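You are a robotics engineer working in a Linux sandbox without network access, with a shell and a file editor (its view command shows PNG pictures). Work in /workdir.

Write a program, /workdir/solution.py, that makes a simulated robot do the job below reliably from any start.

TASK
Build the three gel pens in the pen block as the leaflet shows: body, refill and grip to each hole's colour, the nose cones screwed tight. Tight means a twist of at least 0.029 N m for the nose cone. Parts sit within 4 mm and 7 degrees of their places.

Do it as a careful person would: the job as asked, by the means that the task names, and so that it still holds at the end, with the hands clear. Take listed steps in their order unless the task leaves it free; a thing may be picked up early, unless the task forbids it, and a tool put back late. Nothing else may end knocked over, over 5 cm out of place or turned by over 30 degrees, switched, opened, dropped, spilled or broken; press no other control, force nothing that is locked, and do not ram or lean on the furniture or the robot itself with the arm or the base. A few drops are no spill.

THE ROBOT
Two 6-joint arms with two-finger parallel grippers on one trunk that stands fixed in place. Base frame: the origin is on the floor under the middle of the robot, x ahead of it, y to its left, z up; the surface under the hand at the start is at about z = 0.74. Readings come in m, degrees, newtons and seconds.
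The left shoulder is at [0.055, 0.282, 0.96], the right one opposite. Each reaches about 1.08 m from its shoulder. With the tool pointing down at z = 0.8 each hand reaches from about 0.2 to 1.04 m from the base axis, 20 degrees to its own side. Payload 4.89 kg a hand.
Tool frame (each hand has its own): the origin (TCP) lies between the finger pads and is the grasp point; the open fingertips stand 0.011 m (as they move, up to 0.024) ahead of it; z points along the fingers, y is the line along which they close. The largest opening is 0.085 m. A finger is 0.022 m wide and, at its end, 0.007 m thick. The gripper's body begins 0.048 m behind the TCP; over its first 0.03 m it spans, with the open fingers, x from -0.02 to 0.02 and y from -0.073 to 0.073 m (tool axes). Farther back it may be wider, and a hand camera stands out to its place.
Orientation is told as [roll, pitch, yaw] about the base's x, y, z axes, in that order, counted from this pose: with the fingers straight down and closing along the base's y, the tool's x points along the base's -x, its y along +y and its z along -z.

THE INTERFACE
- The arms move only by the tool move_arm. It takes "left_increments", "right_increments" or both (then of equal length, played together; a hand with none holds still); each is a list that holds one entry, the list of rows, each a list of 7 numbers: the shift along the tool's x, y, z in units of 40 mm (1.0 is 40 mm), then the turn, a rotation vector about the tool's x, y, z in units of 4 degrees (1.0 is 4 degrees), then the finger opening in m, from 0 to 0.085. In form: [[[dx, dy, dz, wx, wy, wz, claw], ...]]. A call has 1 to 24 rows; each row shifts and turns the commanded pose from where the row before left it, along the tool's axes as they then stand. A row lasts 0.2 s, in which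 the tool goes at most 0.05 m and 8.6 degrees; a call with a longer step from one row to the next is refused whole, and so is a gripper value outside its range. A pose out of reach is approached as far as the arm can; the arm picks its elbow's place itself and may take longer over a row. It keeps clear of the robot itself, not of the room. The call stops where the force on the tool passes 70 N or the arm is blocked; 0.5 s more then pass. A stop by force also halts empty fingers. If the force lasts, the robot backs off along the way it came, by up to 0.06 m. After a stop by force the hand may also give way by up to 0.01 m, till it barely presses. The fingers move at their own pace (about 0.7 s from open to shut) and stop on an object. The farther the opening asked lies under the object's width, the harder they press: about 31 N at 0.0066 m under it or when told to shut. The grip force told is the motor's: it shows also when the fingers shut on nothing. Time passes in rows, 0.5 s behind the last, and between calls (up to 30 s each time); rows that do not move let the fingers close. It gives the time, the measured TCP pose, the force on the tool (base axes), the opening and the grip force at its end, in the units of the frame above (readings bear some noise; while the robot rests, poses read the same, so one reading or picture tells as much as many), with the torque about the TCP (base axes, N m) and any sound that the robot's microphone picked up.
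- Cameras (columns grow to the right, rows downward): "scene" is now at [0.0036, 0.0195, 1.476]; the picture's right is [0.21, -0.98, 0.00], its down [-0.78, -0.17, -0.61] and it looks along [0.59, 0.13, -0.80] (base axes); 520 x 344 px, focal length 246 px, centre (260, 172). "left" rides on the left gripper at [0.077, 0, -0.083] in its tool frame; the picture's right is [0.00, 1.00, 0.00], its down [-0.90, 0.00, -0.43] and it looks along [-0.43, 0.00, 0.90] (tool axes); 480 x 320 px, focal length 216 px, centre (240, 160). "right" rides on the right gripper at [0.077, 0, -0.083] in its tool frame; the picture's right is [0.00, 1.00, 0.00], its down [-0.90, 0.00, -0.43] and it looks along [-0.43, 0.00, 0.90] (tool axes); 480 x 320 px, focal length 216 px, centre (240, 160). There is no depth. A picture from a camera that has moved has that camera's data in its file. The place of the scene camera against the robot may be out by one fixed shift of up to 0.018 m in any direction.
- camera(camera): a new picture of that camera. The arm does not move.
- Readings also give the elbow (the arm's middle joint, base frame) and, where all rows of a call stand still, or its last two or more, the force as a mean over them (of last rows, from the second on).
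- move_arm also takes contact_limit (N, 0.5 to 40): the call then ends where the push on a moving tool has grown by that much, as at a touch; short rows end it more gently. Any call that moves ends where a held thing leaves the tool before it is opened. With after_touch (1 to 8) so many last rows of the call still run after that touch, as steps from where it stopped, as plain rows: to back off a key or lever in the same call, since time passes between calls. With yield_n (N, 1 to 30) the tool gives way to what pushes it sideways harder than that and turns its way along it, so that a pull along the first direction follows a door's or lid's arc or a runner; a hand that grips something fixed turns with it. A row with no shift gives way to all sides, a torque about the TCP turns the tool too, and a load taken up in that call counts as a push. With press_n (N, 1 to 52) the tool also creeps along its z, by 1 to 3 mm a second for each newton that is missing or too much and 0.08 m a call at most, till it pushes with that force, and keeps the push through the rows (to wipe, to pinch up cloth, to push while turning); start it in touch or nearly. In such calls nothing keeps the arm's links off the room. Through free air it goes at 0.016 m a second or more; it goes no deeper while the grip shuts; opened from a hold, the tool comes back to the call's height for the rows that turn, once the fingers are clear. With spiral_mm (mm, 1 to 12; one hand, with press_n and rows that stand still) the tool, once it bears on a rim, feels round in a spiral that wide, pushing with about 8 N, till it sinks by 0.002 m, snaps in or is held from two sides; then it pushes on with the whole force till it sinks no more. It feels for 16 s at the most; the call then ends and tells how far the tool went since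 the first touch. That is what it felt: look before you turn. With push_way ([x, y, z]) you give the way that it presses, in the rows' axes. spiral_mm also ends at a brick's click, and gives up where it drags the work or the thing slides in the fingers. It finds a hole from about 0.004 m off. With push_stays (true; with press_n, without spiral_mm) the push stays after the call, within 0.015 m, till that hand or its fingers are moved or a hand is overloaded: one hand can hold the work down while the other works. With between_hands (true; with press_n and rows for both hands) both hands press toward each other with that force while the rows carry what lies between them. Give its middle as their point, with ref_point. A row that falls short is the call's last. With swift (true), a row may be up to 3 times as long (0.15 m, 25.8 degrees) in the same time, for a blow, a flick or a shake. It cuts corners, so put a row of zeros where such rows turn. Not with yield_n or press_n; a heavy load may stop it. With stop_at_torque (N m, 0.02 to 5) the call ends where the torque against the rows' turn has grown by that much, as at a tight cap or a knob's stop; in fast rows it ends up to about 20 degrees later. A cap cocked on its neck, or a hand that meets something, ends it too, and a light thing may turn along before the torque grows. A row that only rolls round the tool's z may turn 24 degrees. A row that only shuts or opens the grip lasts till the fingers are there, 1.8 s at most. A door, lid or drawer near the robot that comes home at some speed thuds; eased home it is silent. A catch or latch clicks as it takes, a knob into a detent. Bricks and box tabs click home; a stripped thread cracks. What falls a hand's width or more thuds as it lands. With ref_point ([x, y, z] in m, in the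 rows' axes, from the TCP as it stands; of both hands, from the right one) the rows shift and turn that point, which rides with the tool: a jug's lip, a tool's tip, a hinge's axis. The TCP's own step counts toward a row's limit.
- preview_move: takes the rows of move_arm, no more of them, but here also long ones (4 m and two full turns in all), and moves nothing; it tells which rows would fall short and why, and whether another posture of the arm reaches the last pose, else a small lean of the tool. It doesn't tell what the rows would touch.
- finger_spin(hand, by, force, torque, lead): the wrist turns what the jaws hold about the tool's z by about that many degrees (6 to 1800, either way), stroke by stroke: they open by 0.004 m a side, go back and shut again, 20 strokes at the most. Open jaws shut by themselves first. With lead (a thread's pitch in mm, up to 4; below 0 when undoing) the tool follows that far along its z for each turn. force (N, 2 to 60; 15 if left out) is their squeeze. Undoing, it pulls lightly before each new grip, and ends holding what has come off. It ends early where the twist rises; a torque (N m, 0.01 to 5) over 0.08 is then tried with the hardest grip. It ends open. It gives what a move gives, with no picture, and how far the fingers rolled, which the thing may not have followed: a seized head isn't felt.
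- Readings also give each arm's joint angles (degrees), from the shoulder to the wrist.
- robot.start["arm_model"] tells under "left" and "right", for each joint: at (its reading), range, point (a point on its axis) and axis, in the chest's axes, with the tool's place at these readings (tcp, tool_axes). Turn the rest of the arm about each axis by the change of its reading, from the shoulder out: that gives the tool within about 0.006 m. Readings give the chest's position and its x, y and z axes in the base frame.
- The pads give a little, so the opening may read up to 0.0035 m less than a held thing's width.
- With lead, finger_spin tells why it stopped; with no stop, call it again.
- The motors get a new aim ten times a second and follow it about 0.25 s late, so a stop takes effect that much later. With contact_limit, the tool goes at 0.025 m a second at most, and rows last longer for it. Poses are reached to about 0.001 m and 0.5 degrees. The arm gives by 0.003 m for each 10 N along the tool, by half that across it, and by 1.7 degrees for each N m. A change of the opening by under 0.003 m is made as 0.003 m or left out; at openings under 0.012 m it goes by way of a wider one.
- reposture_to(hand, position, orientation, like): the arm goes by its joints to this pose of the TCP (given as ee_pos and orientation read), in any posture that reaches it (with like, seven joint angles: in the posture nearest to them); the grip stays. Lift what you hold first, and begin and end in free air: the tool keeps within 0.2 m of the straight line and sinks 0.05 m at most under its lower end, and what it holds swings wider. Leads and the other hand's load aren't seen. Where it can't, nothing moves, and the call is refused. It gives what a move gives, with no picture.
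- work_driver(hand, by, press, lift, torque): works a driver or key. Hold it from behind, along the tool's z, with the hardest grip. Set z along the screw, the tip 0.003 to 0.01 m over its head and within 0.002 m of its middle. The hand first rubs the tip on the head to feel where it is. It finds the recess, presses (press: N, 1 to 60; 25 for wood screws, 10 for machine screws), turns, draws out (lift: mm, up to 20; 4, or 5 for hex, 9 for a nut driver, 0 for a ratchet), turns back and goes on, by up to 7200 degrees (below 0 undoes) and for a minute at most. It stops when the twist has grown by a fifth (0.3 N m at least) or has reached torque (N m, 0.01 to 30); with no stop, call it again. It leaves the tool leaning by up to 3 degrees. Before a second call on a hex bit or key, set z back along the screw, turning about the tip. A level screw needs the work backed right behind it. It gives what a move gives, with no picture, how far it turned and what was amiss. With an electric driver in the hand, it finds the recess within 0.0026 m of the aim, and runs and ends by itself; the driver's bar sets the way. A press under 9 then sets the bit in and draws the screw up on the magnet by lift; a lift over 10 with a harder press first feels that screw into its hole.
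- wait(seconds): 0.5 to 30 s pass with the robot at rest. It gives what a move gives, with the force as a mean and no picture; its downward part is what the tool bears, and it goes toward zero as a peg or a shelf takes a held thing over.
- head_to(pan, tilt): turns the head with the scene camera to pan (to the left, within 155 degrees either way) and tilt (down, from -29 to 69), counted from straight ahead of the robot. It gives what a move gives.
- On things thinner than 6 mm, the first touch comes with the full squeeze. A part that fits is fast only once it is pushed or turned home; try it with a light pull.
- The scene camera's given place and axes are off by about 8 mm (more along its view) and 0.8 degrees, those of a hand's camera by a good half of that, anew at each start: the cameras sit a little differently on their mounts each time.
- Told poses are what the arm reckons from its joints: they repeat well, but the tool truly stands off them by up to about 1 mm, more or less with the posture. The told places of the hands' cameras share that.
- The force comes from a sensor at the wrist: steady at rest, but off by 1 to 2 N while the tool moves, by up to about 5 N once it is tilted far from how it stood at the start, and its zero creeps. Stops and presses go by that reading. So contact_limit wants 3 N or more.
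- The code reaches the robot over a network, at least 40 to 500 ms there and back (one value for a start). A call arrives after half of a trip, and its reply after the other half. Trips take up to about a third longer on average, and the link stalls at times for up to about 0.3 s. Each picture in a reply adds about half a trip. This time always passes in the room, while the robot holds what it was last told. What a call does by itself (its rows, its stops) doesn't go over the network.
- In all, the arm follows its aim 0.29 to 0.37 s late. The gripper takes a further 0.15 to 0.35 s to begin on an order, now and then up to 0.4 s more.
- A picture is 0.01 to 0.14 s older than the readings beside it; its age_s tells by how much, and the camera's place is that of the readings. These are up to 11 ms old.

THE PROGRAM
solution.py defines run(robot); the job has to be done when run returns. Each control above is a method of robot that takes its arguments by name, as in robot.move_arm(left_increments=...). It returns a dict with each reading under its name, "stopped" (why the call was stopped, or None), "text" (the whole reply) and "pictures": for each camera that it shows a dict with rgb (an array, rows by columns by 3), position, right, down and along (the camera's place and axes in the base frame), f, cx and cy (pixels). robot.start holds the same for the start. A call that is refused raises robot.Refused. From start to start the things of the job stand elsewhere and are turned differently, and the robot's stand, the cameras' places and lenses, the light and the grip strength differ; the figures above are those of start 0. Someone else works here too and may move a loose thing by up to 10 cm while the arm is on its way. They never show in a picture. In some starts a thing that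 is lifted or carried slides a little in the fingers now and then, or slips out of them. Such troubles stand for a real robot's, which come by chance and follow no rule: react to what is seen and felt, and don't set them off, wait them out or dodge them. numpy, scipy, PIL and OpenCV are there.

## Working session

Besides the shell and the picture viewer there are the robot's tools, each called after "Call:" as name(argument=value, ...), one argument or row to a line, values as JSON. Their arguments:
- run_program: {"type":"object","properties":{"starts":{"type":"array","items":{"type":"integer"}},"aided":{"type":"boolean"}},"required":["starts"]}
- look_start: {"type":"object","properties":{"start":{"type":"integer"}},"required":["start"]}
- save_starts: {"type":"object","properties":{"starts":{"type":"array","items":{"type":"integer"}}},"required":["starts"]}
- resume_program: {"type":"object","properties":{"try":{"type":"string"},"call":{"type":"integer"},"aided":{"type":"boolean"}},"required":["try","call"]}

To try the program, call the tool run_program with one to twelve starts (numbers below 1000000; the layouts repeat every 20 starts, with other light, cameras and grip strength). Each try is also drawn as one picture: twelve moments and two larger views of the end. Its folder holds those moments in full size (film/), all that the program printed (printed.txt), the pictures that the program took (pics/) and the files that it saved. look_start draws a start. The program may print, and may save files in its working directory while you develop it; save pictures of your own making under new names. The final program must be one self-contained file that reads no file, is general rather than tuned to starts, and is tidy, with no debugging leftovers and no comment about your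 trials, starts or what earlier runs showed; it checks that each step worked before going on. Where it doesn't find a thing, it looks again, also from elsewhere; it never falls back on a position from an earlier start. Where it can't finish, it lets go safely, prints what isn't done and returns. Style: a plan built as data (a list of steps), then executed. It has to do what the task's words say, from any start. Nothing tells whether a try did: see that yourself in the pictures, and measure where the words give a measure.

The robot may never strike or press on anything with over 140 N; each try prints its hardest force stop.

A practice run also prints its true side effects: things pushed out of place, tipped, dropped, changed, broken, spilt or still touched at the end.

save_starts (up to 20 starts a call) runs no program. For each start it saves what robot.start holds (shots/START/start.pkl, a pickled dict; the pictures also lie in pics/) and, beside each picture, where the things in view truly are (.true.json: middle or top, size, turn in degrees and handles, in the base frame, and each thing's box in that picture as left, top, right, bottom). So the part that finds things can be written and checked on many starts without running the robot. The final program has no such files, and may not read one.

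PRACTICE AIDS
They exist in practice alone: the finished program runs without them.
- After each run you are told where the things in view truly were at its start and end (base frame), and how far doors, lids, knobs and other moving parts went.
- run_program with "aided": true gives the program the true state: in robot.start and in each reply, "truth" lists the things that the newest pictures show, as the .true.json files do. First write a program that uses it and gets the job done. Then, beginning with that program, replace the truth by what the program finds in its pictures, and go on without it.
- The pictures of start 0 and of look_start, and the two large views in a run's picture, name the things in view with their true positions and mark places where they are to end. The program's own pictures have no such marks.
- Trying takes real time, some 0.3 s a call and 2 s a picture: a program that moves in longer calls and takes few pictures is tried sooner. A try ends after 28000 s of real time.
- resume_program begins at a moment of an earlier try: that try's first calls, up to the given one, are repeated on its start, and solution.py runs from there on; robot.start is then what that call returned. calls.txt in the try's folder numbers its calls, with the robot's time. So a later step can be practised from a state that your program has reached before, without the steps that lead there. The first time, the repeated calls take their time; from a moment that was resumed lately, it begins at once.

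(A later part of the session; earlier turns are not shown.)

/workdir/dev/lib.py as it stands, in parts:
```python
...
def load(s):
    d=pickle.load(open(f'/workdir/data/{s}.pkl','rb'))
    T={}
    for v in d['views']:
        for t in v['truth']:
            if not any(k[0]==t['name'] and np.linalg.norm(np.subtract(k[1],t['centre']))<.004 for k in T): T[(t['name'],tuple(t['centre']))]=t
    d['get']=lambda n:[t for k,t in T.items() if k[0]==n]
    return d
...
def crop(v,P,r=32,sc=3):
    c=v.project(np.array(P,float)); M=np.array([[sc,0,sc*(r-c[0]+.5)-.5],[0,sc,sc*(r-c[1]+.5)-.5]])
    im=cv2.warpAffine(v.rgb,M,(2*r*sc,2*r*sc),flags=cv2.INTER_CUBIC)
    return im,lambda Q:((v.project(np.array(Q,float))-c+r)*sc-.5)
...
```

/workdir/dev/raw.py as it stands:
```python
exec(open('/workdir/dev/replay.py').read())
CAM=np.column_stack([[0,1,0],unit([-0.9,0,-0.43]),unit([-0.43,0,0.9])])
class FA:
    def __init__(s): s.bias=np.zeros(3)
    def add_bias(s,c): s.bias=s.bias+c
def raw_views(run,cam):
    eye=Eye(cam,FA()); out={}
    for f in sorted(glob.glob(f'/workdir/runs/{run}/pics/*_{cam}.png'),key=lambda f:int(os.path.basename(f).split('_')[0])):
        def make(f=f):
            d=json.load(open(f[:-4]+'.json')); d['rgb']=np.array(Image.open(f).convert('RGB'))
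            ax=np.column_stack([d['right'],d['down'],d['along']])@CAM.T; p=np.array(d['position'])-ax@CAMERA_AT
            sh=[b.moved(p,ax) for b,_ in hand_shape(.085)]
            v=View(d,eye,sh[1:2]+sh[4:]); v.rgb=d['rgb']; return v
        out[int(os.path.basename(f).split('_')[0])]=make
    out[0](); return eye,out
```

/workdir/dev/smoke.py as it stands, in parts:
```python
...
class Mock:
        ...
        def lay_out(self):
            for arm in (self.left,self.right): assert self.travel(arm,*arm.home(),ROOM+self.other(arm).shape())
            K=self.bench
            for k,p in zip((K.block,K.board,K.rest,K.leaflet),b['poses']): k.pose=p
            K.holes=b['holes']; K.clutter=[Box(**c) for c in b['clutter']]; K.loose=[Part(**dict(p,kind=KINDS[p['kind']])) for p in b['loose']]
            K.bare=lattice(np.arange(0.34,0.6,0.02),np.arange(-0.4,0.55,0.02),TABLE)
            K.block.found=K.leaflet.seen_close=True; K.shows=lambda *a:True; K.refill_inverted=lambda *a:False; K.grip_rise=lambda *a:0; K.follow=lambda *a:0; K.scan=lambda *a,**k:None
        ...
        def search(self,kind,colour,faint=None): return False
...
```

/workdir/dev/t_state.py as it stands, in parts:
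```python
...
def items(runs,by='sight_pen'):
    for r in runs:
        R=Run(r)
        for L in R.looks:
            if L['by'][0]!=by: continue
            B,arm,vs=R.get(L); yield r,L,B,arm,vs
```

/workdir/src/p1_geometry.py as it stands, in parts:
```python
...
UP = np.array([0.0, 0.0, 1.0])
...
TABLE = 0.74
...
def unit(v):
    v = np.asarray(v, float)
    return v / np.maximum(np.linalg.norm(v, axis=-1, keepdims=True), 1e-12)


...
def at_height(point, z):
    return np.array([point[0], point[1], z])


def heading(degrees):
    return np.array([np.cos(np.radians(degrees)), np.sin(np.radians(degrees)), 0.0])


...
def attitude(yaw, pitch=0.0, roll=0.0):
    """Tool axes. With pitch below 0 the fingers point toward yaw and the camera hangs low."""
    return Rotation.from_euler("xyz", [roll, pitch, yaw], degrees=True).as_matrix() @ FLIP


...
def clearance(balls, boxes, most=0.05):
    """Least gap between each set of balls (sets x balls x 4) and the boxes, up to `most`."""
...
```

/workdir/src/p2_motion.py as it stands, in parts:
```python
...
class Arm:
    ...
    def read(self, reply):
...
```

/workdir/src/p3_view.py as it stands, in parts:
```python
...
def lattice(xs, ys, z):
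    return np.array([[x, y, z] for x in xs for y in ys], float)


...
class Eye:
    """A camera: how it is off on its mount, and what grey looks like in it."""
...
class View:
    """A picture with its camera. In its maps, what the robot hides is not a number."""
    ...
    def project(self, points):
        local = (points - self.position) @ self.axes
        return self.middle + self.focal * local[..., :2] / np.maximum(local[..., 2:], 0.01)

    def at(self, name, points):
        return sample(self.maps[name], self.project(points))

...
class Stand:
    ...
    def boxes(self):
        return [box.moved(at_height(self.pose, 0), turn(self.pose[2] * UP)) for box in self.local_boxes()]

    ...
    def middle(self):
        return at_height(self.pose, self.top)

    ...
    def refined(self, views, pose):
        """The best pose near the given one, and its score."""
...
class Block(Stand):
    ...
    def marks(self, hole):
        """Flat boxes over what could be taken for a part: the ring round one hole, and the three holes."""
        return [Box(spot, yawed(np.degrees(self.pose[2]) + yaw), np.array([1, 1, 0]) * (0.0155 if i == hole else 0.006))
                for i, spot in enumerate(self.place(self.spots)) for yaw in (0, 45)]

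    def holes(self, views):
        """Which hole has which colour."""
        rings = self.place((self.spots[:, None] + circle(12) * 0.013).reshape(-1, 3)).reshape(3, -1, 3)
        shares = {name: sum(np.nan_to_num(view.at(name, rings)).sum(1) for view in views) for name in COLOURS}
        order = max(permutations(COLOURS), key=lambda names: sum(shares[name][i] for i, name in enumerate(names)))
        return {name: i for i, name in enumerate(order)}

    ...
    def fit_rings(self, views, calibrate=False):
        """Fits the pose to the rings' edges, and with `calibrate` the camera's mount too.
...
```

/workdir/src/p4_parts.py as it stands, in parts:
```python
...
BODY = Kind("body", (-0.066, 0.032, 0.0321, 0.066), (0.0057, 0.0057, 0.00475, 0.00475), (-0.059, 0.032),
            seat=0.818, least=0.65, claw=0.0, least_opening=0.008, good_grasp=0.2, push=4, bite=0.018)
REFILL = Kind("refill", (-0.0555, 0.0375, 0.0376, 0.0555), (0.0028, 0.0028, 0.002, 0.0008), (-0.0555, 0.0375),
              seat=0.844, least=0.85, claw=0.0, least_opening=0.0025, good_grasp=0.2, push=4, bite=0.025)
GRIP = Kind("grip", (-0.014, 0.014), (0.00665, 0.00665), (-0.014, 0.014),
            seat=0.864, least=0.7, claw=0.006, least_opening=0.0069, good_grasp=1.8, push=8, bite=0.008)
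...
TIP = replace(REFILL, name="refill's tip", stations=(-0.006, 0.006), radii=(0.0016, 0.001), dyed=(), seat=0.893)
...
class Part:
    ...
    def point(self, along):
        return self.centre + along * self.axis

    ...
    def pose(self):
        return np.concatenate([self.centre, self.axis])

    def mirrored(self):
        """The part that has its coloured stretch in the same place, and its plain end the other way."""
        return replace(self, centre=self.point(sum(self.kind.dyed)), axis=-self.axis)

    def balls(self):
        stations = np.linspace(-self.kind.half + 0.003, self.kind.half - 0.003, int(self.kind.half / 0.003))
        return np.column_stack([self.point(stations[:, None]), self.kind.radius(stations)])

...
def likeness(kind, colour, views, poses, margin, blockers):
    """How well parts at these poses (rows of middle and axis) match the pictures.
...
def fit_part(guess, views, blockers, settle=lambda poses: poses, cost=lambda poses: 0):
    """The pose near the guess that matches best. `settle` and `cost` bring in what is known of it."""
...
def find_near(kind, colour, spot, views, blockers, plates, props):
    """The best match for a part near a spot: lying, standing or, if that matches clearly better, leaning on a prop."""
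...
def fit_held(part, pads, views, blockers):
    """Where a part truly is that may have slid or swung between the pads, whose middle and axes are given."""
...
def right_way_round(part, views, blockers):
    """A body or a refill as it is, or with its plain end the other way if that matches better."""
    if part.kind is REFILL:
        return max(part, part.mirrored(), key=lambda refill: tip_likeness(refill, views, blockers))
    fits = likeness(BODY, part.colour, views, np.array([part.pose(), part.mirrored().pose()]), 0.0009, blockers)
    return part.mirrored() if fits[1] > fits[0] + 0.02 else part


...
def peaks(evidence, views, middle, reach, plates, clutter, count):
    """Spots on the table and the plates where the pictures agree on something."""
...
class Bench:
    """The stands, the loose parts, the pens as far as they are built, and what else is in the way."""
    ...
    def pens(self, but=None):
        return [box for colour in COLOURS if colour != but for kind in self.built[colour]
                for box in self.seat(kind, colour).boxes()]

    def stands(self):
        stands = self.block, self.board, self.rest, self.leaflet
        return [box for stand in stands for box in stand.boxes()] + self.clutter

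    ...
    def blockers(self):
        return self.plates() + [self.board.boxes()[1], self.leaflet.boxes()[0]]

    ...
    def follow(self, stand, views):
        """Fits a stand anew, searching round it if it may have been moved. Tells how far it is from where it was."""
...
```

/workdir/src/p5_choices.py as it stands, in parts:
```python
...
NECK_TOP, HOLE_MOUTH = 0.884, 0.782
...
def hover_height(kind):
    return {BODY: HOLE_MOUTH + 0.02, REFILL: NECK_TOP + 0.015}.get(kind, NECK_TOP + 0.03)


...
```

View /workdir/view/m.png

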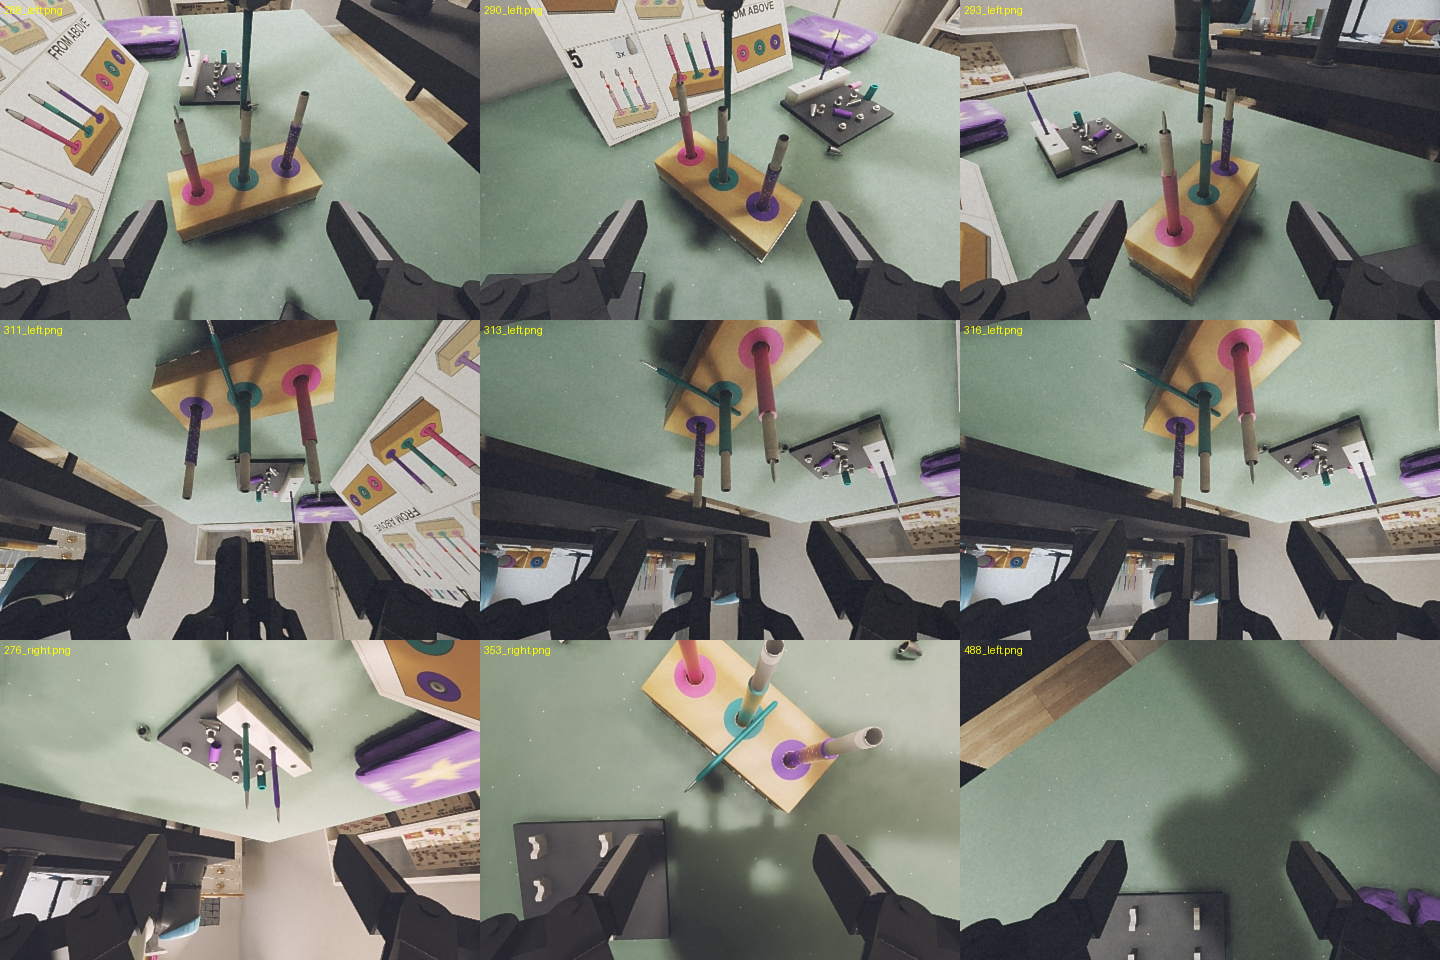

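```bash
cd /workdir; export OMP_NUM_THREADS=1 OPENBLAS_NUM_THREADS=1; cat > dev/bench_of.py <<'E'
exec(open('/workdir/dev/raw.py').read())
np.set_printoptions(precision=4,suppress=True,linewidth=200)
def tri(vs,px):
    A=np.zeros((3,3)); r=np.zeros(3)
    for v,p in zip(vs,px):
        d=unit(v.axes@np.array([*((np.array(p)-v.middle)/v.focal),1])); M=np.eye(3)-np.outer(d,d); A+=M; r+=M@v.position
    return np.linalg.solve(A,r)
def bench_of(run,t):
    B=Bench(); b=B.block; MK={}
    for cam in ('left','right'):
        eye,mk=raw_views(run,cam); ks=list(mk); vs=[mk[k]() for k in ks[1:9]]; before=b.pose; b.seen_close=False
        b.pose,sc=b.search(vs[:1],np.array(t),.12); b.pose=b.refined(vs,b.pose)[0]; b.fit_rings(vs,calibrate=True); MK.update({k:m for k,m in mk.items() if k})
        if cam=='left': B.holes=b.holes(vs)
        else:
            sh=at_height(b.pose-before,0); eye.arm.add_bias(sh); b.pose=b.pose-sh
    d=json.load(open(f'/workdir/runs/{run}/pics/004_scene.json')); d['rgb']=np.array(Image.open(f'/workdir/runs/{run}/pics/004_scene.png').convert('RGB'))
    b.seen_close=True
    for s in (B.board,B.rest,B.leaflet): s.seen_close=False
    B.lay_out(View(d,Eye('scene'))); B.leaflet.pose=B.leaflet.refined(vs,B.leaflet.pose)[0]; B.leaflet.seen_close=True; B.loose=[]
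    return B,MK
def zoom(vs,pt,half=40,sc=4,marks=(),out='/workdir/view/m.png',cols=4):
    from PIL import ImageDraw
    W=Image.new('RGB',(2*half*sc*min(cols,len(vs)),2*half*sc*((len(vs)+cols-1)//cols)))
    for k,v in enumerate(vs):
        c=np.int32(v.project(np.array(pt)[None])[0])-half
        im=Image.fromarray(v.rgb).crop((c[0],c[1],c[0]+2*half,c[1]+2*half)).resize((2*half*sc,)*2,Image.BICUBIC); d=ImageDraw.Draw(im)
        for m in marks:
            x,y=(v.project(np.array(m)[None])[0]-c)*sc; d.ellipse((x-2,y-2,x+2,y+2),fill=(255,255,0))
        W.paste(im,(2*half*sc*(k%cols),2*half*sc*(k//cols)))
    W.save(out)
E
cat > /tmp/t3.py <<'E'
exec(open('/workdir/dev/bench_of.py').read())
B,MK=bench_of('033_start111',(.59,.068,0))
vs=[MK[k]() for k in (288,290,293)]
seat=B.seat(REFILL,'teal'); print(seat, hover_height(REFILL), NECK_TOP)
print('bottom',tri(vs[1:],[(729-480,120),(1201-960,122)]))
g=Part(REFILL,'teal',at_height(seat.centre,hover_height(REFILL)+REFILL.half),UP)
for z in (0,):
    pads=(g.point(0.02)-0.012*UP,attitude(0))
    for yaw in (0,45,90,135):
        f=fit_held(g,(pads[0],attitude(yaw)),vs,B.blockers()); print(yaw,f.score,f.point(-REFILL.half),f.axis)
zoom(vs,g.point(-.03),half=70,sc=3,marks=[g.point(s) for s in (-REFILL.half,0,.03)]+[at_height(seat.centre,NECK_TOP)])
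E
python /tmp/t3.py; grep -n "def hover_height" -A6 src/p5_choices.py; sed -n '/^def pen_grasps/,/^def any_grasps/p' src/p5_choices.py
```

```text
Part(kind=Kind(name='refill', stations=(-0.0555, 0.0375, 0.0376, 0.0555), radii=(0.0028, 0.0028, 0.002, 0.0008), dyed=(-0.0555, 0.0375), seat=0.844, least=0.85, claw=0.0, least_opening=0.0025, good_grasp=0.2, push=4, bite=0.025, lying_tilt=90.0), colour='teal', centre=array([0.589 , 0.0676, 0.844 ]), axis=array([0., 0., 1.]), score=0.0, leaning=False) 0.899 0.884
bottom [0.5892 0.0629 0.8666]
0 0.8991924647671495 [0.5907 0.0656 0.8976] [-0.0315  0.0085  0.9995]
45 0.8831138309664575 [0.59   0.0654 0.8977] [-0.0157  0.0102  0.9998]
90 1.0017186654718555 [0.59   0.0636 0.8824] [-0.0095  0.0433  0.999 ]
135 0.9880647771460986 [0.5905 0.0641 0.8825] [-0.0216  0.0299  0.9993]
162:def hover_height(kind):
163-    return {BODY: HOLE_MOUTH + 0.02, REFILL: NECK_TOP + 0.015}.get(kind, NECK_TOP + 0.03)
164-
165-
166-def screwing_position(body):
167-    """Where the TCP is when the fingertips take the nose cone's rim, just above the grip."""
168-    return body.point(GRIP.seat + GRIP.half + 0.0018 - BODY.seat + fingertip(0.013))
def pen_grasps(part):
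    """Grasps of a part from which it can go straight onto a pen."""
    grasps = []
    for (load, merit), sign in product(holds(part), (1, -1) if part.kind is GRIP else (1,)):
        for axes in aligned(load, sign * part.axis, np.arange(0, 360, 15)):
            if axes[2, 2] < -0.4:
                merit_here = merit - 0.5 * (angle_between(axes[:, 2], -UP) / 90) ** 2 - 0.8 * abs(axes[2, 1])
                grasps.append(Grasp(part.centre - axes @ load.centre, axes, 2 * max(part.kind.radii), load, merit_here))
    return grasps


def any_grasps(part):
```

View /workdir/view/m.png

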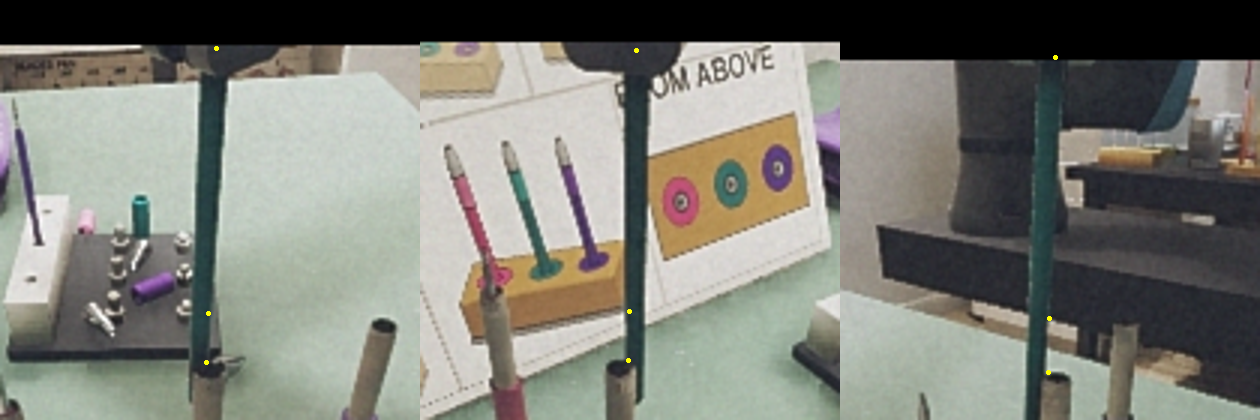

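```bash
cd /workdir; export OMP_NUM_THREADS=1 OPENBLAS_NUM_THREADS=1; cat > /tmp/t4.py <<'E'
exec(open('/workdir/dev/bench_of.py').read())
B,MK=bench_of('033_start111',(.59,.068,0))
B.built={'pink':[BODY,REFILL],'teal':[BODY],'purple':[BODY]}
for grp in ((330,332,335,338,340),(358,360,362,364,367),(345,350,353,355,358),(370,372,376,380,384)):
    vs=[MK[k]() for k in grp]
    c=np.array([0.578,0.094,0.785]); print(grp,[tuple(np.int32(v.project(B.block.middle()[None])[0]).tolist()) for v in vs])
    blockers,plates=B.blockers(),B.plates()
    fixtures = B.board.boxes()[1:] + B.rest.boxes()[1:] + B.leaflet.boxes() + B.clutter
    masks=fixtures+B.pens()+B.block.marks(B.holes['teal'])
    spots=peaks('teal',vs,B.block.middle(),.182,plates,masks,4)
    for sp in spots:
        f=find_near(REFILL,'teal',sp,vs,blockers,plates,B.stands()+B.pens()); print(' ',sp,f.centre,f.axis,round(f.score,2),f.leaning,round(clearance(f.balls()[None],B.pens())[0],4))
    f=fit_part(Part(REFILL,'teal',c,heading(94)),vs,blockers); print('  true',f.centre,f.axis,round(f.score,2),round(clearance(f.balls()[None],B.pens())[0],4))
# table extent
for s in list(range(110,120))+list(range(100,110)):
    run=f'{"033" if s>109 else "032"}_start{s}'
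    d=json.load(open(f'/workdir/runs/{run}/pics/004_scene.json')); d['rgb']=np.array(Image.open(f'/workdir/runs/{run}/pics/004_scene.png').convert('RGB')); v=View(d,Eye('scene'))
    ys=np.arange(0.2,1.3,.01); m=np.nan_to_num(v.at('mat',lattice((.6,.65,.7,.9,.95),ys,TABLE))).reshape(5,-1).max(0)>.6
    xs=np.arange(0.6,1.4,.01); n=np.nan_to_num(v.at('mat',lattice(xs,(-.3,-.2,.4,.5,.55),TABLE))).reshape(-1,5).max(1)>.6
    print(s,'left edge %.2f'%ys[m].max(),'far edge %.2f'%xs[n].max(),end=' | ')
E
python /tmp/t4.py; sed -n 425,450p runs/033_start111/calls.txt | tr '\n' ';'
```

```text
(330, 332, 335, 338, 340) [(244, 102), (244, 96), (245, 125), (245, 96), (245, 124)]
  [0.577  0.1006 0.7881] [0.5777 0.0972 0.7839] [-0.0647  0.9979  0.    ] 1.11 False 0.0012
  [0.5795 0.0481 0.7881] [0.5777 0.0973 0.7839] [-0.0651  0.9979  0.    ] 1.11 False 0.0012
  [0.5545 0.1281 0.747 ] [0.5694 0.0818 0.7839] [ 0.3505 -0.9366  0.    ] 0.29 False 0.005
  [0.592  0.1681 0.747 ] [0.5743 0.153  0.7839] [-0.0608  0.9981  0.    ] 0.68 False 0.0265
  true [0.5777 0.0972 0.7838] [-0.0649  0.9979  0.0007] 1.11 0.0012
(358, 360, 362, 364, 367) [(239, 118), (267, 110), (265, 139), (224, 139), (340, -69)]
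  [0.577  0.0881 0.7881] [0.5776 0.0973 0.7839] [-0.0625  0.998   0.    ] 0.94 False 0.0014
  [0.567  0.1131 0.747 ] [0.5713 0.0936 0.7969] [-0.1815  0.9543  0.2374] 0.48 True 0.0042
  [0.5945 0.1306 0.747 ] [0.5746 0.1106 0.7878] [-0.3777 -0.4051  0.8326] 0.58 True 0.03
  [0.5795 0.0456 0.7881] [0.5778 0.0939 0.7839] [-0.0594  0.9982  0.    ] 0.94 False 0.0011
  true [0.5774 0.0975 0.7838] [-0.0592  0.9981 -0.0141] 0.95 0.0017
(345, 350, 353, 355, 358) [(240, 142), (283, 112), (264, 78), (258, 84), (239, 118)]
  [0.582  0.0456 0.7881] [0.5786 0.0819 0.7839] [ 0.0597 -0.9982  0.    ] 0.99 False 0.001
  [0.577  0.0881 0.7881] [0.577  0.1077 0.7839] [-0.0556  0.9985  0.    ] 0.92 False 0.0013
  [0.5795 0.1081 0.747 ] [0.578  0.0935 0.7839] [-0.0612  0.9981  0.    ] 1.08 False 0.001
  [0.5595 0.1606 0.747 ] [0.575  0.1377 0.7839] [-0.0699  0.9976  0.    ] 0.72 False 0.0121
  true [0.5779 0.0934 0.784 ] [-0.0601  0.9982 -0.0002] 1.08 0.0011
(370, 372, 376, 380, 384) [(204, 380), (-24, 181), (152, -19), (456, 360), (244, 102)]
  [0.557  0.1431 0.747 ] [0.5744 0.1189 0.7803] [ 0.3528 -0.632   0.6901] 0.96 True 0.0118
  [0.5595 0.1256 0.747 ] [0.5796 0.1189 0.7909] [ 0.4171 -0.1519  0.8961] 0.94 True 0.0379
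  [0.5795 0.1006 0.7881] [0.574  0.1171 0.779 ] [ 0.3413 -0.6636  0.6657] 0.93 True 0.0082
  [0.5795 0.0906 0.7881] [0.5776 0.0977 0.7839] [-0.0648  0.9979  0.    ] 0.89 False 0.0015
  true [0.5783 0.097  0.7855] [-0.093   0.9938 -0.0616] 0.9 -0.0002
110 left edge 0.80 far edge 0.98 | 111 left edge 0.75 far edge 1.05 | 112 left edge 0.79 far edge 1.00 | 113 left edge 0.76 far edge 1.06 | 114 left edge 0.92 far edge 1.04 | 115 left edge 0.79 far edge 0.98 | 116 left edge 0.81 far edge 1.03 | 117 left edge 0.93 far edge 1.03 | 118 left edge 0.92 far edge 1.10 | 119 left edge 0.79 far edge 0.99 | 100 left edge 0.83 far edge 0.99 | 101 left edge 1.19 far edge 1.03 | 102 left edge 0.84 far edge 1.00 | 103 left edge 0.82 far edge 1.07 | 104 left edge 0.85 far edge 1.09 | 105 left edge 0.83 far edge 1.06 | 106 left edge 0.81 far edge 0.99 | 107 left edge 1.06 far edge 1.08 | 108 left edge 0.80 far edge 1.03 | 109 left edge 0.82 far edge 1.13 | 425 1131.1 s camera;426 1134.5 s move_arm;427 1134.6 s camera;428 1139.3 s move_arm;429 1139.4 s camera;430 1145.3 s move_arm;431 1149.5 s move_arm;432 1149.6 s camera;433 1154.5 s move_arm;434 1157.4 s move_arm;435 1157.5 s camera;436 1161.8 s move_arm;437 1165.2 s move_arm;438 1171.1 s move_arm;439 1172.8 s move_arm;440 1172.9 s camera;441 1175.9 s move_arm;442 1176.0 s camera;443 1179.0 s move_arm;444 1184.6 s move_arm;445 1187.9 s move_arm;446 1188.0 s camera;447 1191.8 s move_arm;448 1191.9 s camera;449 1195.8 s move_arm;450 1195.9 s camera;
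```

```bash
cd /workdir; for s in 110 117; do R=runs/033_start$s; ls $R/pics/*.png | xargs -n1 basename | sort -n | sed 's/.png//; s/_right/r/; s/_left/l/; s/_scene/s/' | tr '\n' ' ' | cut -c150-1150; echo; done; ls shots | tr '\n' ' '
```

```text
 089l 093l 096l 098l 111r 114r 116r 126r 128r 134l 138l 140l 152r 154r 156r 166r 168r 174l 176l 178l 190r 192r 194r 197r 199r 201r 217r 219r 222r 236l 239l 242l 252l 255l 260r 263r 266r 278l 281l 286l 303l 305l 310r 312r 315r 318r 320r 324r 327r 329r 331r 335r 337r 349l 351l 353l 369l 372l 376r 378r 380r 392l 394l 396l 413l 416l 420r 422r 426r 438l 440l 443l 460l 462l 465l 482l 484l 486l 511r 513r 515r 526l 529l 532l 549l 551l 557r 560r 562r 573l 575l 577l 594l 596l 600r 603r 605r 616l 618l 620l 636l 638l 642r 647r 650r 653r 655r 657r 672r 674r 678r 680r 682r 684r 694l 697l 700l 717l 720l 724l 726l 755r 757r 760r 762r 764r 766r 782r 784r 786r 788r 790r 792r 805r 808r 811r 813r 816r 820r 835r 837r 840r 842r 844r 846r 858l 861l 864l 881l 883l 891r 893r 921l 924l 927l 931l 933l 937r 939r 941r 945r 948r 951r 968r 971r 973r 975r 978r 980r 990l 993l 995l 1012l 1014l 1020r 1022r 

 090l 094l 098l 102l 116r 118r 121r 131r 135r 142l 145l 147l 160r 162r 164r 174r 176r 182l 185l 189l 201r 203r 205r 215r 217r 221r 223r 225r 238l 240l 245l 264l 267l 273r 275r 277r 288l 291l 296l 315l 318l 323r 325r 327r 339l 342l 347l 363l 366l 371r 373r 375r 387l 390l 392l 410l 412l 417r 420r 423r 435l 437l 439l 456l 458l 463r 466r 469r 484r 486r 488r 503r 505r 507r 521r 523r 525r 551l 553l 556l 568r 570r 572r 589r 591r 594r 596r 598r 600r 603r 606r 622r 624r 626r 628r 630r 632r 644l 647l 649l 666l 668l 678r 680r 708r 710r 712r 715r 717r 719r 734r 736r 738r 740r 742r 744r 757l 759l 761l 777l 779l 789r 791r 818r 821r 823r 825r 827r 829r 845r 848r 850r 852r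 854r 856r 868l 871l 873l 891l 893l 902r 904r 

0 1 10 11 12 13 14 15 16 17 18 19 2 3 4 5 6 7 8 9 
```

```bash
cd /workdir; export OMP_NUM_THREADS=1 OPENBLAS_NUM_THREADS=1; cat > /tmp/t5.py <<'E'
exec(open('/workdir/dev/bench_of.py').read())
B,MK=bench_of('033_start110',(.511,.121,0))
g=B.seat(GRIP,'pink'); h=at_height(g.centre,hover_height(GRIP))
zoom([MK[k]() for k in (438,440,443,460,462,465,482,484,486)],h,half=40,sc=2,marks=[h,at_height(h,NECK_TOP)],out='/tmp/z1.png',cols=9)
g=B.seat(BODY,'purple'); h=at_height(g.centre,hover_height(BODY))
zoom([MK[k]() for k in (190,192,194,197,199,201)],h+.05*UP,half=120,sc=1,marks=[h],out='/tmp/z2.png',cols=6)
B,MK=bench_of('033_start117',(.515,.295,0))
g=B.seat(GRIP,'purple'); h=at_height(g.centre,hover_height(GRIP))
zoom([MK[k]() for k in (484,486,488,503,505,507,521,523,525)],h,half=40,sc=2,marks=[h,at_height(h,NECK_TOP)],out='/tmp/z3.png',cols=9)
W=Image.new('RGB',(1440,560))
for f,y in (('z1',0),('z2',160),('z3',400)): W.paste(Image.open(f'/tmp/{f}.png'),(0,y))
W.save('/workdir/view/m.png')
E
python /tmp/t5.py; sed -n '1,/^def pen_grasps/p' src/p5_choices.py; sed -n '/^def seatings/,/^def hover/p' src/p5_choices.py
```

```text
# ---------------------------------------------------------------- choosing poses

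NECK_TOP, HOLE_MOUTH = 0.884, 0.782
# Per kind: the stations at which the pads may end below, the span that they can grip, and a full grip's length.
GRIPPING = {BODY: ((-0.028, -0.018, -0.008), (-0.059, 0.032), 0.022),
            REFILL: ((0.0, 0.012), (-0.05, 0.0375), 0.022),
            GRIP: ((-0.007, -0.002, 0.002, 0.006), (-0.014, 0.014), 0.013),
            CONE: ((-0.0118,), (-0.011, -0.005), 0.006)}


@dataclass
class Grasp:
    """A pose of the open hand round a part, and how the part then lies in the tool's axes."""
    position: np.ndarray
    axes: np.ndarray
    opening: float
    load: Part
    merit: float = 0.0


def pad_span(load, shift=0.0):
    """The stations between which a held part's axis runs over the pads."""
    tip = fingertip(2 * max(load.kind.radii))
    centre = (load.centre + shift * np.cross(load.axis, (0, 1, 0)))[::2]
    ends = (np.array([[-PAD_HALF_WIDTH, tip - PAD_LENGTH], [PAD_HALF_WIDTH, tip]]) - centre) / (load.axis[::2] + 1e-9)
    return ends.min(0).max(), ends.max(0).min()


def holds(part):
    """Ways to have a part between the pads so that it can go onto a pen, each with its merit."""
    lower_ends, (low, high), full = GRIPPING[part.kind]
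    if part.kind is CONE and part.tilt() < 30:
        lower_ends = (0.0013 - CONE.half,)
    tip = np.array([0, 0, fingertip(2 * max(part.kind.radii))])
    offsets, doubt, least_cover = np.arange(-0.02, 0.0201, 0.002), 0.002, 0.5 * full
    if part.lies_flat():    # the pads' lowest corner passes the axis only as far as the ground allows
        offsets, doubt, least_cover = max(part.kind.radii) - np.array([0.0007, 0.0017]), 0.0, 0.003
    for lean, offset, lower_end in product(range(-90, 91, 15), offsets, lower_ends):
        axis = attitude(0, lean).T @ UP
        if part.lies_flat():
            offset = np.sign(axis[0]) * (PAD_HALF_WIDTH * abs(axis[2]) - offset)
        load = replace(part, centre=tip + offset * np.cross(axis, (0, 1, 0)), axis=axis)
        load.centre = load.centre + (pad_span(load)[0] - lower_end) * axis
        spans = np.array([pad_span(load, shift) for shift in (-doubt, 0, doubt)])
        cover = (np.minimum(spans[:, 1], high) - np.maximum(spans[:, 0], low)).min()
        if cover > least_cover:
            wander = np.abs(spans[:, 0] - lower_end).max() * (part.kind is CONE)
            off_middle = abs(load.point(np.clip(spans[1].mean(), low, high))[0])
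            insecure = 0.8 * (part.kind is CONE and abs(lean) > 60)
            yield load, 1.5 * min(cover / full, 1) - 150 * wander - 25 * off_middle - 0.5 * (lean / 90) ** 2 - insecure


def aligned(load, axis, spins):
    """Tool axes that bring a held part onto an axis, turned about it by each of the spins."""
    return turn(np.radians(spins)[:, None] * axis) @ frame_along(axis) @ frame_along(load.axis).T


def pen_grasps(part):
def seatings(arm, load, seat, boxes):
    """Tool axes in which the arm can put a held part on the pen, the best first, with their merits.

    A part that is already upright in the hand keeps its turn if it can."""
    axes = aligned(load, seat.axis, np.arange(0, 360, 15))
    bonus = np.zeros(len(axes))
    if arm.load is not None and angle_between(arm.aim_axes @ load.axis, seat.axis) < 30:
        off = np.cross(arm.aim_axes @ load.axis, seat.axis)
        axes = np.vstack([axes, [turn(unit(off) * np.arcsin(np.linalg.norm(off))) @ arm.aim_axes]])
        bonus = np.append(bonus, 2 if flat_dist(arm.aim, seat.centre) < 0.06 else 0.2)
    width = 2 * max(load.kind.radii)
    stages = ((deepest(load), 0, width + 0.012), (deepest(load), 0.06, width + 0.012),
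              (hover_height(load.kind), 0.01, width))
    merits = np.min([ease(*arm.room(tool_position(load, axes, seat, bottom) + lift * UP, axes, opening, boxes))
                     for bottom, lift, opening in stages], 0)
    return [(axes[i], merits[i] + bonus[i]) for i in np.argsort(-merits - bonus) if merits[i] > 0]


HOLD_OPENING, HOLD_APPROACH = 0.026, 0.06


def side_holds(body):
    """Poses in which a hand holds a standing body from the side, with merits yet to be cut down."""
    turns = product(range(0, 360, 10), (-66, -58, -50, -42, 42, 50, 58, 66, 74))
    axes = [attitude(yaw, pitch) for yaw, pitch in turns]
    return [(body.point(0.002) - turned @ (0, 0, 0.012), turned, np.inf) for turned in axes]


def clear_holds(arm, holds, boxes):
    """The holds that the arm can reach into past the boxes, the best first."""
    for back in (0, HOLD_APPROACH, HOLD_APPROACH / 2):
        if holds:
            positions, axes, merits = columns(holds)
            merits = np.minimum(merits, ease(*arm.room(positions - back * axes[:, :, 2], axes, HOLD_OPENING, boxes)))
            holds = [(positions[i], axes[i], merits[i]) for i in np.argsort(-merits) if merits[i] > 0]
    return holds


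@dataclass
class Teamwork:
    """The working hand's axes on a pen, and the poses in which the other hand can hold the body meanwhile."""
    axes: np.ndarray
    holds: list
    merit: float


def viewpoints(arm, marks, distance, place, slant, boxes, blockers):
    """Poses that show the marks at a place in the arm's picture, with their lines of sight and their costs."""
    target = marks.mean(0)
    axes = np.array([attitude(yaw, pitch) for yaw in range(-180, 180, 20) for pitch in range(-55, 96, 15)])
    sights = axes @ unit(CAMERA_ALONG + place[0] * np.array([0, 1, 0]) + place[1] * np.array([-0.9, 0, -0.43]))
    slants = np.degrees(np.arccos(-sights[:, 2]))
    axes, sights = (array[(slants >= slant[0]) & (slants <= slant[1])] for array in (axes, sights))
    cameras = target - distance * sights
    positions = cameras - axes @ CAMERA_AT
    gaps, spare = arm.room(positions, axes, WIDE, boxes)
    hidden = np.array([np.any([box.hides(marks, camera) for box in blockers], 0).mean() for camera in cameras])
    shade = np.linalg.norm((positions - 0.08 * axes[:, :, 2] - target)[:, :2], axis=1)
    good = (gaps > 0.018) & (spare > 6)
    return positions[good], axes[good], sights[good], (2 * hidden + 0.5 * ramp(shade, 0.12, 0.04))[good]
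```

View /workdir/view/m.png

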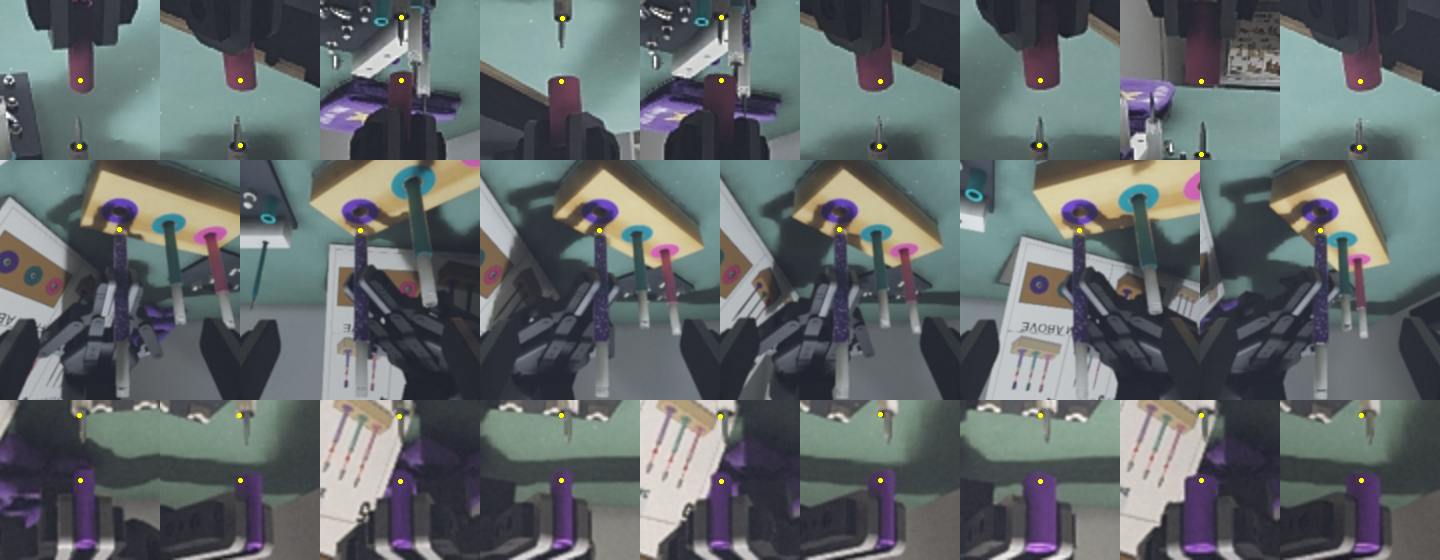

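```bash
cd /workdir; export OMP_NUM_THREADS=1 OPENBLAS_NUM_THREADS=1; cat > /tmp/t6.py <<'E'
exec(open('/workdir/dev/bench_of.py').read())
B,MK=bench_of('033_start110',(.511,.121,0)); p0=B.block.pose.copy(); print(p0)
for grp in ((126,128),(152,154,156),(166,168),(190,192,194),(197,199,201),(217,219,222)):
    vs=[MK[k]() for k in grp]
    print(grp,'refined',B.block.refined(vs,p0)[1].round(2),'moved',round(B.follow(B.block,vs),4),B.block.found,B.block.pose)
    if grp[0] in (190,197):
        g=Part(BODY,'purple',at_height(B.seat(BODY,'purple').centre,hover_height(BODY)+BODY.half),UP)
        f=fit_part(g,vs,B.blockers()); print('  ',g.centre,f.centre,f.axis,f.score,right_way_round(f,vs,B.blockers()).axis, likeness(BODY,'purple',vs,np.array([f.pose(),f.mirrored().pose()]),.0009,B.blockers()))
for grp in ((438,440,443),(460,462,465),(482,484,486)):
    vs=[MK[k]() for k in grp]; B.follow(B.block,vs); s=B.seat(GRIP,'pink')
    g=Part(GRIP,'pink',at_height(s.centre,hover_height(GRIP)+GRIP.half),UP); f=fit_part(g,vs,B.blockers())
    t=fit_part(B.seat(TIP,'pink'),vs,B.blockers())
    print(grp,(f.point(-GRIP.half)-g.point(-GRIP.half))*1000,f.axis,round(f.score,2),'tip',(t.centre-B.seat(TIP,'pink').centre)*1000)
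B,MK=bench_of('033_start117',(.515,.295,0))
for grp in ((484,486,488),(503,505,507),(521,523,525),(568,570,572)):
    vs=[MK[k]() for k in grp]; B.follow(B.block,vs); s=B.seat(GRIP,'purple')
    g=Part(GRIP,'purple',at_height(s.centre,hover_height(GRIP)+GRIP.half),UP); f=fit_part(g,vs,B.blockers())
    t=fit_part(B.seat(TIP,'purple'),vs,B.blockers())
    print(grp,B.block.pose,(f.point(-GRIP.half)-g.point(-GRIP.half))*1000,f.axis,round(f.score,2),'tip',(t.centre-B.seat(TIP,'purple').centre)*1000)
E
python /tmp/t6.py; cat dev/debug.py
```

```text
[0.5108 0.1224 2.2312]


# ======== development only
import time as _time, traceback as _tb, pickle as _pk
np.set_printoptions(precision=1, suppress=True, linewidth=200)
_N = {BODY: 'gel pen body', REFILL: 'gel refill', GRIP: 'pen grip', CONE: 'nose cone'}
_CAP = 4200
class _Cut(BaseException): pass
class _Spy:
    def __init__(s, robot):
        s.r = robot; s.start = robot.start; s.Refused = robot.Refused; s.truth = []; s.t = 0; s.n = 0; s.pics = 0; s.looks = []; s.step = ''; s.bad = 0
    def __getattr__(s, name):
        f = getattr(s.r, name)
        def call(**k):
            if s.t > _CAP or s.bad > 24: raise _Cut()
            s.n += 1; o = f(**k); s.t = o.get('t', s.t)
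            if name == 'camera': s.pics += 1
            if o.get('truth'): s.truth = o['truth']
            txt = o.get('text', '')
            extra = [l for l in txt.split('\n') if 'sound' in l.lower() or 'first touch' in l or 'rolled' in l or 'twist' in l or 'out of reach' in l or 'heard' in l]
            if (o.get('stopped') or extra or 'spiral_mm' in k) and 'left_ee_pos' in o:
                h = 'left' if ('left_increments' in k or k.get('hand') == 'left') else 'right'
                st = str(o.get('stopped')); st = 'touch' if 'changed by' in st else 'sank' if 'sank' in st else st[:70]
                _log(f"   {name} {h} {np.array(o[h+'_ee_pos'])*1000} op={o[h+'_opening']} F={o[h+'_ft_force']} Mz={o[h+'_moment'][2]} stop={st} {[e[-130:] for e in extra]}")
            return o
        return call
_S = [None]
def _log(t): print(f"[{_S[0].n} p{_S[0].pics} {_S[0].t:.0f}s] {t}", flush=True)
def _err(p):
    ts = [t for t in _S[0].truth if t['name'] == _N[p.kind]]
    if not ts: return ''
    t = min(ts, key=lambda t: dist(t['centre'], p.centre))
    return f"err {(p.centre - t['centre']) * 1000} truth tilt {t['tilt']}"
def _d(p): return f"{p.colour or ''} {p.kind.name} {(p.centre*1000)} tilt {p.tilt():.0f} hd {bearing(p.axis):.0f} sc {p.score:.2f}{' L'*p.leaning} {_err(p)}"
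def _ser(o):
    if isinstance(o, Kind): return {'__k': KINDS.index(o)}
    if isinstance(o, (list, tuple)): return type(o)(_ser(x) for x in o)
    if isinstance(o, dict): return {k: _ser(v) for k, v in o.items()}
    if isinstance(o, (Bench, Stand, Part, Box, Arm, Chain, Eye)):
        return {'__c': type(o).__name__, **{k: _ser(v) for k, v in vars(o).items() if k not in ('robot', 'arm')}}
    return o.copy() if isinstance(o, np.ndarray) else o
def _wrap(owner, name, after=None, before=None):
    f = owner[name] if isinstance(owner, dict) else getattr(owner, name)
    def g(*a, **k):
        if before: _log(before(*a, **k))
        o = f(*a, **k)
        if after:
            t = after(o, *a, **k)
            if t: _log(t)
        return o
    if isinstance(owner, dict): owner[name] = g
    else: setattr(owner, name, g)
def _meta(o, b, arm, *a): o.meta = (_S[0].pics, arm.position, arm.axes, arm.opening, _S[0].truth)
def _keep(o, b, arm, *a, **k):
    import sys
    _S[0].looks.append(dict(n=_S[0].n, step=_S[0].step, by=[sys._getframe(i).f_code.co_name for i in range(2, 8) if sys._getframe(i).f_code.co_name != 'g'],
        arm=arm.name, views=[v.meta for v in o], bench=_ser(b.bench), arms=_ser([b.left, b.right]), eye=_ser(b.eyes[arm])))
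def _step(b, s, *a):
    if s != 'clear_hands': _S[0].step = ' '.join([s] + [getattr(x, 'name', x) for x in a])
    return f"== {s} {[getattr(x,'name',x) for x in a]} cpu {_time.process_time():.0f}"
def _bad(o, *a):
    if o: _S[0].bad += 1; return f"!!! {_S[0].step}: {o}"
_G = globals()
_wrap(Builder, 'view', _meta); _wrap(Builder, 'look', _keep)
_wrap(Builder, 'locate', lambda o, *a: ' located ' + _d(o))
_wrap(Builder, 'pick', lambda o, b, arm, *a: f'  picked op {arm.opening} sq {arm.squeeze}', lambda b, arm, p, g, l: f" pick {arm.name} at {g.position*1000} merit {g.merit:.2f} open {g.opening*1000:.0f} lean {np.degrees(np.arctan2(g.load.axis[0], -g.load.axis[2])):.0f} down {angle_between(g.axes[:,2],-UP):.0f} roll {np.degrees(np.arcsin(g.axes[2,1])):.0f} load {g.load.centre*1000}")
_wrap(Builder, 'team_for', lambda o, *a: None if o and o[2] > 1.8 else f"  team {o and (o[0].name, round(float(o[2]),2))}")
_wrap(Builder, 'put_aside', None, lambda b, arm: ' put aside')
_wrap(Builder, 'search', None, lambda b, k, c: f' search {k.name} {c}')
_wrap(Builder, 'survey', lambda o, b, m, *a, **k: f" survey {m[:2]*1000}: " + ', '.join(f"{(p.colour or '')[:2]}{p.kind.name[0]} {p.score:.2f}" for p in b.bench.loose))
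_wrap(Builder, 'hold', lambda o, b, h, p: f"  hold {h.name} of {len(p)} best {p[0][2]:.2f} toward {bearing(h.axes[:,2]):.0f} pitch {angle_between(h.axes[:,2],-UP):.0f} op {h.opening} F {h.force}")
def _st(b, c):
    s = b.seat(BODY, c).centre
    return [(t['name'].split()[-1], round(t['centre'][2]*1000), *np.round((s - t['centre'])[:2]*1000).astype(int).tolist(), t['tilt']) for t in _S[0].truth if t['name'] in _N.values() and flat_dist(t['centre'], s) < .008]
_wrap(Bench, 'shows', lambda o, b, k, c, v, bl: f"  shows {k.name} n{len(v)} {o} {_st(b, c)}" + (f" rise {b.grip_rise(c, v, bl)*1000:.1f}" if k is GRIP else ''))
_wrap(Builder, 'close_from_above', lambda o, b, *a: f"  closed {o[0].name} at {o[0].position*1000} op {o[0].opening}")
_wrap(Builder, 'insert', lambda o, b, w, c: f"  inserted bottom {b.held(w).point(-w.load.kind.half)*1000} op {w.opening}", lambda b, w, c: f"  insert {w.name} at {w.position*1000} seat {b.bench.seat(w.load.kind, c).point(-w.load.kind.half)*1000} deepest {deepest(w.load)*1000:.1f}")
_wrap(_G, 'fit_held', lambda o, p, pads, *a: f"  held moved {pads[1].T@(o.centre-p.centre)*1000} turned {angle_between(o.axis,p.axis):.1f} sc {o.score:.2f} {_err(o)} | assumed {_err(p)[:22]}")
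_wrap(Bench, 'follow', lambda o, b, s, v: f"  {s.name} moved {o*1000:.0f}" if o > .003 else None)
_wrap(Block, 'fit_rings', lambda o, b, v, calibrate=False: f"  rings {o:.2f} n{len(v)} {b.pose[:2]*1000} bias {v[0].eye.arm.bias*1000}" if calibrate or o > .4 else None)
_wrap(_G, 'attempt', _bad, _step)
_run = run
def run(robot):
    import sys
    _S[0] = _Spy(robot); out = sys.stdout; sys.stdout = open('log.txt', 'w')
    try: _run(_S[0])
    except (Exception, _Cut): _tb.print_exc(file=sys.stdout, limit=-3)
    sys.stdout.close(); sys.stdout = out
    _pk.dump(_S[0].looks, open('looks.pkl', 'wb'))
    L = open('log.txt').read().strip().split('\n')
    print(len([l for l in L if '!!!' in l or 'Trying again' in l]), 'troubles;', L[-1][:120], '; last:', _S[0].step)Traceback (most recent call last):
  File "/tmp/t6.py", line 5, in <module>
    print(grp,'refined',B.block.refined(vs,p0)[1].round(2),'moved',round(B.follow(B.block,vs),4),B.block.found,B.block.pose)
                        ^^^^^^^^^^^^^^^^^^^^^^^^^^^^^^^
AttributeError: 'float' object has no attribute 'round'
```

```bash
cd /workdir; export OMP_NUM_THREADS=1 OPENBLAS_NUM_THREADS=1; sed -i "s/B.block.refined(vs,p0)\[1\].round(2)/round(B.block.refined(vs,p0)[1],2)/" /tmp/t6.py; python /tmp/t6.py; sed -n 172,200p runs/033_start110/calls.txt | tr '\n' ';'
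```

```text
[0.5108 0.1224 2.2312]
(126, 128) refined 1.67 moved 0.0005 True [0.5106 0.1228 2.2302]
(152, 154, 156) refined 1.98 moved 0.0006 True [0.5112 0.1226 2.2294]
(166, 168) refined 1.89 moved 0.0004 True [0.5109 0.1226 2.2283]
(190, 192, 194) refined 1.78 moved 0.0006 True [0.5109 0.1224 2.2332]
   [0.5447 0.0791 0.868 ] [0.5447 0.0797 0.8675] [-0.0176 -0.0139  0.9997] 0.782404077090992 [-0.0176 -0.0139  0.9997] [0.7824 0.7266]
(197, 199, 201) refined 1.76 moved 0.0007 True [0.5111 0.1229 2.2304]
   [0.5448 0.0794 0.868 ] [0.5448 0.0793 0.8686] [-0.0055 -0.0005  1.    ] 0.8458200139245777 [-0.0055 -0.0005  1.    ] [0.8458 0.7854]
(217, 219, 222) refined 1.0 moved 0.0005 True [0.511  0.1225 2.2294]
(438, 440, 443) [ 0.9573  0.3778 -0.5717] [-0.1412  0.1645  0.9762] 0.6 tip [ 1.6466 -0.2025 -3.5414]
(460, 462, 465) [ 0.8937 -0.9113 -1.2463] [ 0.0061 -0.0858  0.9963] 1.01 tip [-0.2045 -0.2457 -1.3868]
(482, 484, 486) [ 0.0575  1.9741 -0.1545] [ 0.012  -0.1089  0.994 ] 1.04 tip [ 0.1263  0.4041 -1.4648]
(484, 486, 488) [0.5128 0.2929 0.2166] [ 0.0945 -0.1562  0.0517] [-0.1068 -0.1419  0.9841] 0.96 tip [ 0.6415 -1.5018  0.0694]
(503, 505, 507) [0.5128 0.293  0.2179] [ 0.9502  3.3872 -1.9266] [-0.0368 -0.2138  0.9762] 0.96 tip [ 0.0036 -1.0944 -0.9332]
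(521, 523, 525) [0.5126 0.2927 0.2182] [ 2.4916  0.6569 -0.0278] [-0.0152 -0.1034  0.9945] 1.27 tip [-0.0321 -1.0434 -1.2102]
(568, 570, 572) [0.5121 0.2929 0.2173] [-0.8069  0.3031  0.0848] [ 0.1308 -0.1144  0.9848] 0.94 tip [-0.3367 -0.4723 -2.5229]
172 429.5 s move_arm;173 434.9 s move_arm;174 439.7 s move_arm;175 441.6 s move_arm;176 443.5 s move_arm;177 444.9 s move_arm;178 447.0 s move_arm;179 451.6 s move_arm;180 457.1 s move_arm;181 457.3 s camera;182 461.5 s move_arm;183 461.7 s camera;184 467.1 s move_arm;185 467.2 s camera;186 471.9 s move_arm;187 476.7 s move_arm;188 479.0 s move_arm;189 482.1 s move_arm;190 483.0 s move_arm;191 484.3 s move_arm;192 486.4 s move_arm;193 492.5 s move_arm;194 495.8 s move_arm;195 497.3 s move_arm;196 499.1 s move_arm;197 504.0 s move_arm;198 504.1 s camera;199 507.8 s move_arm;200 511.9 s move_arm;
```

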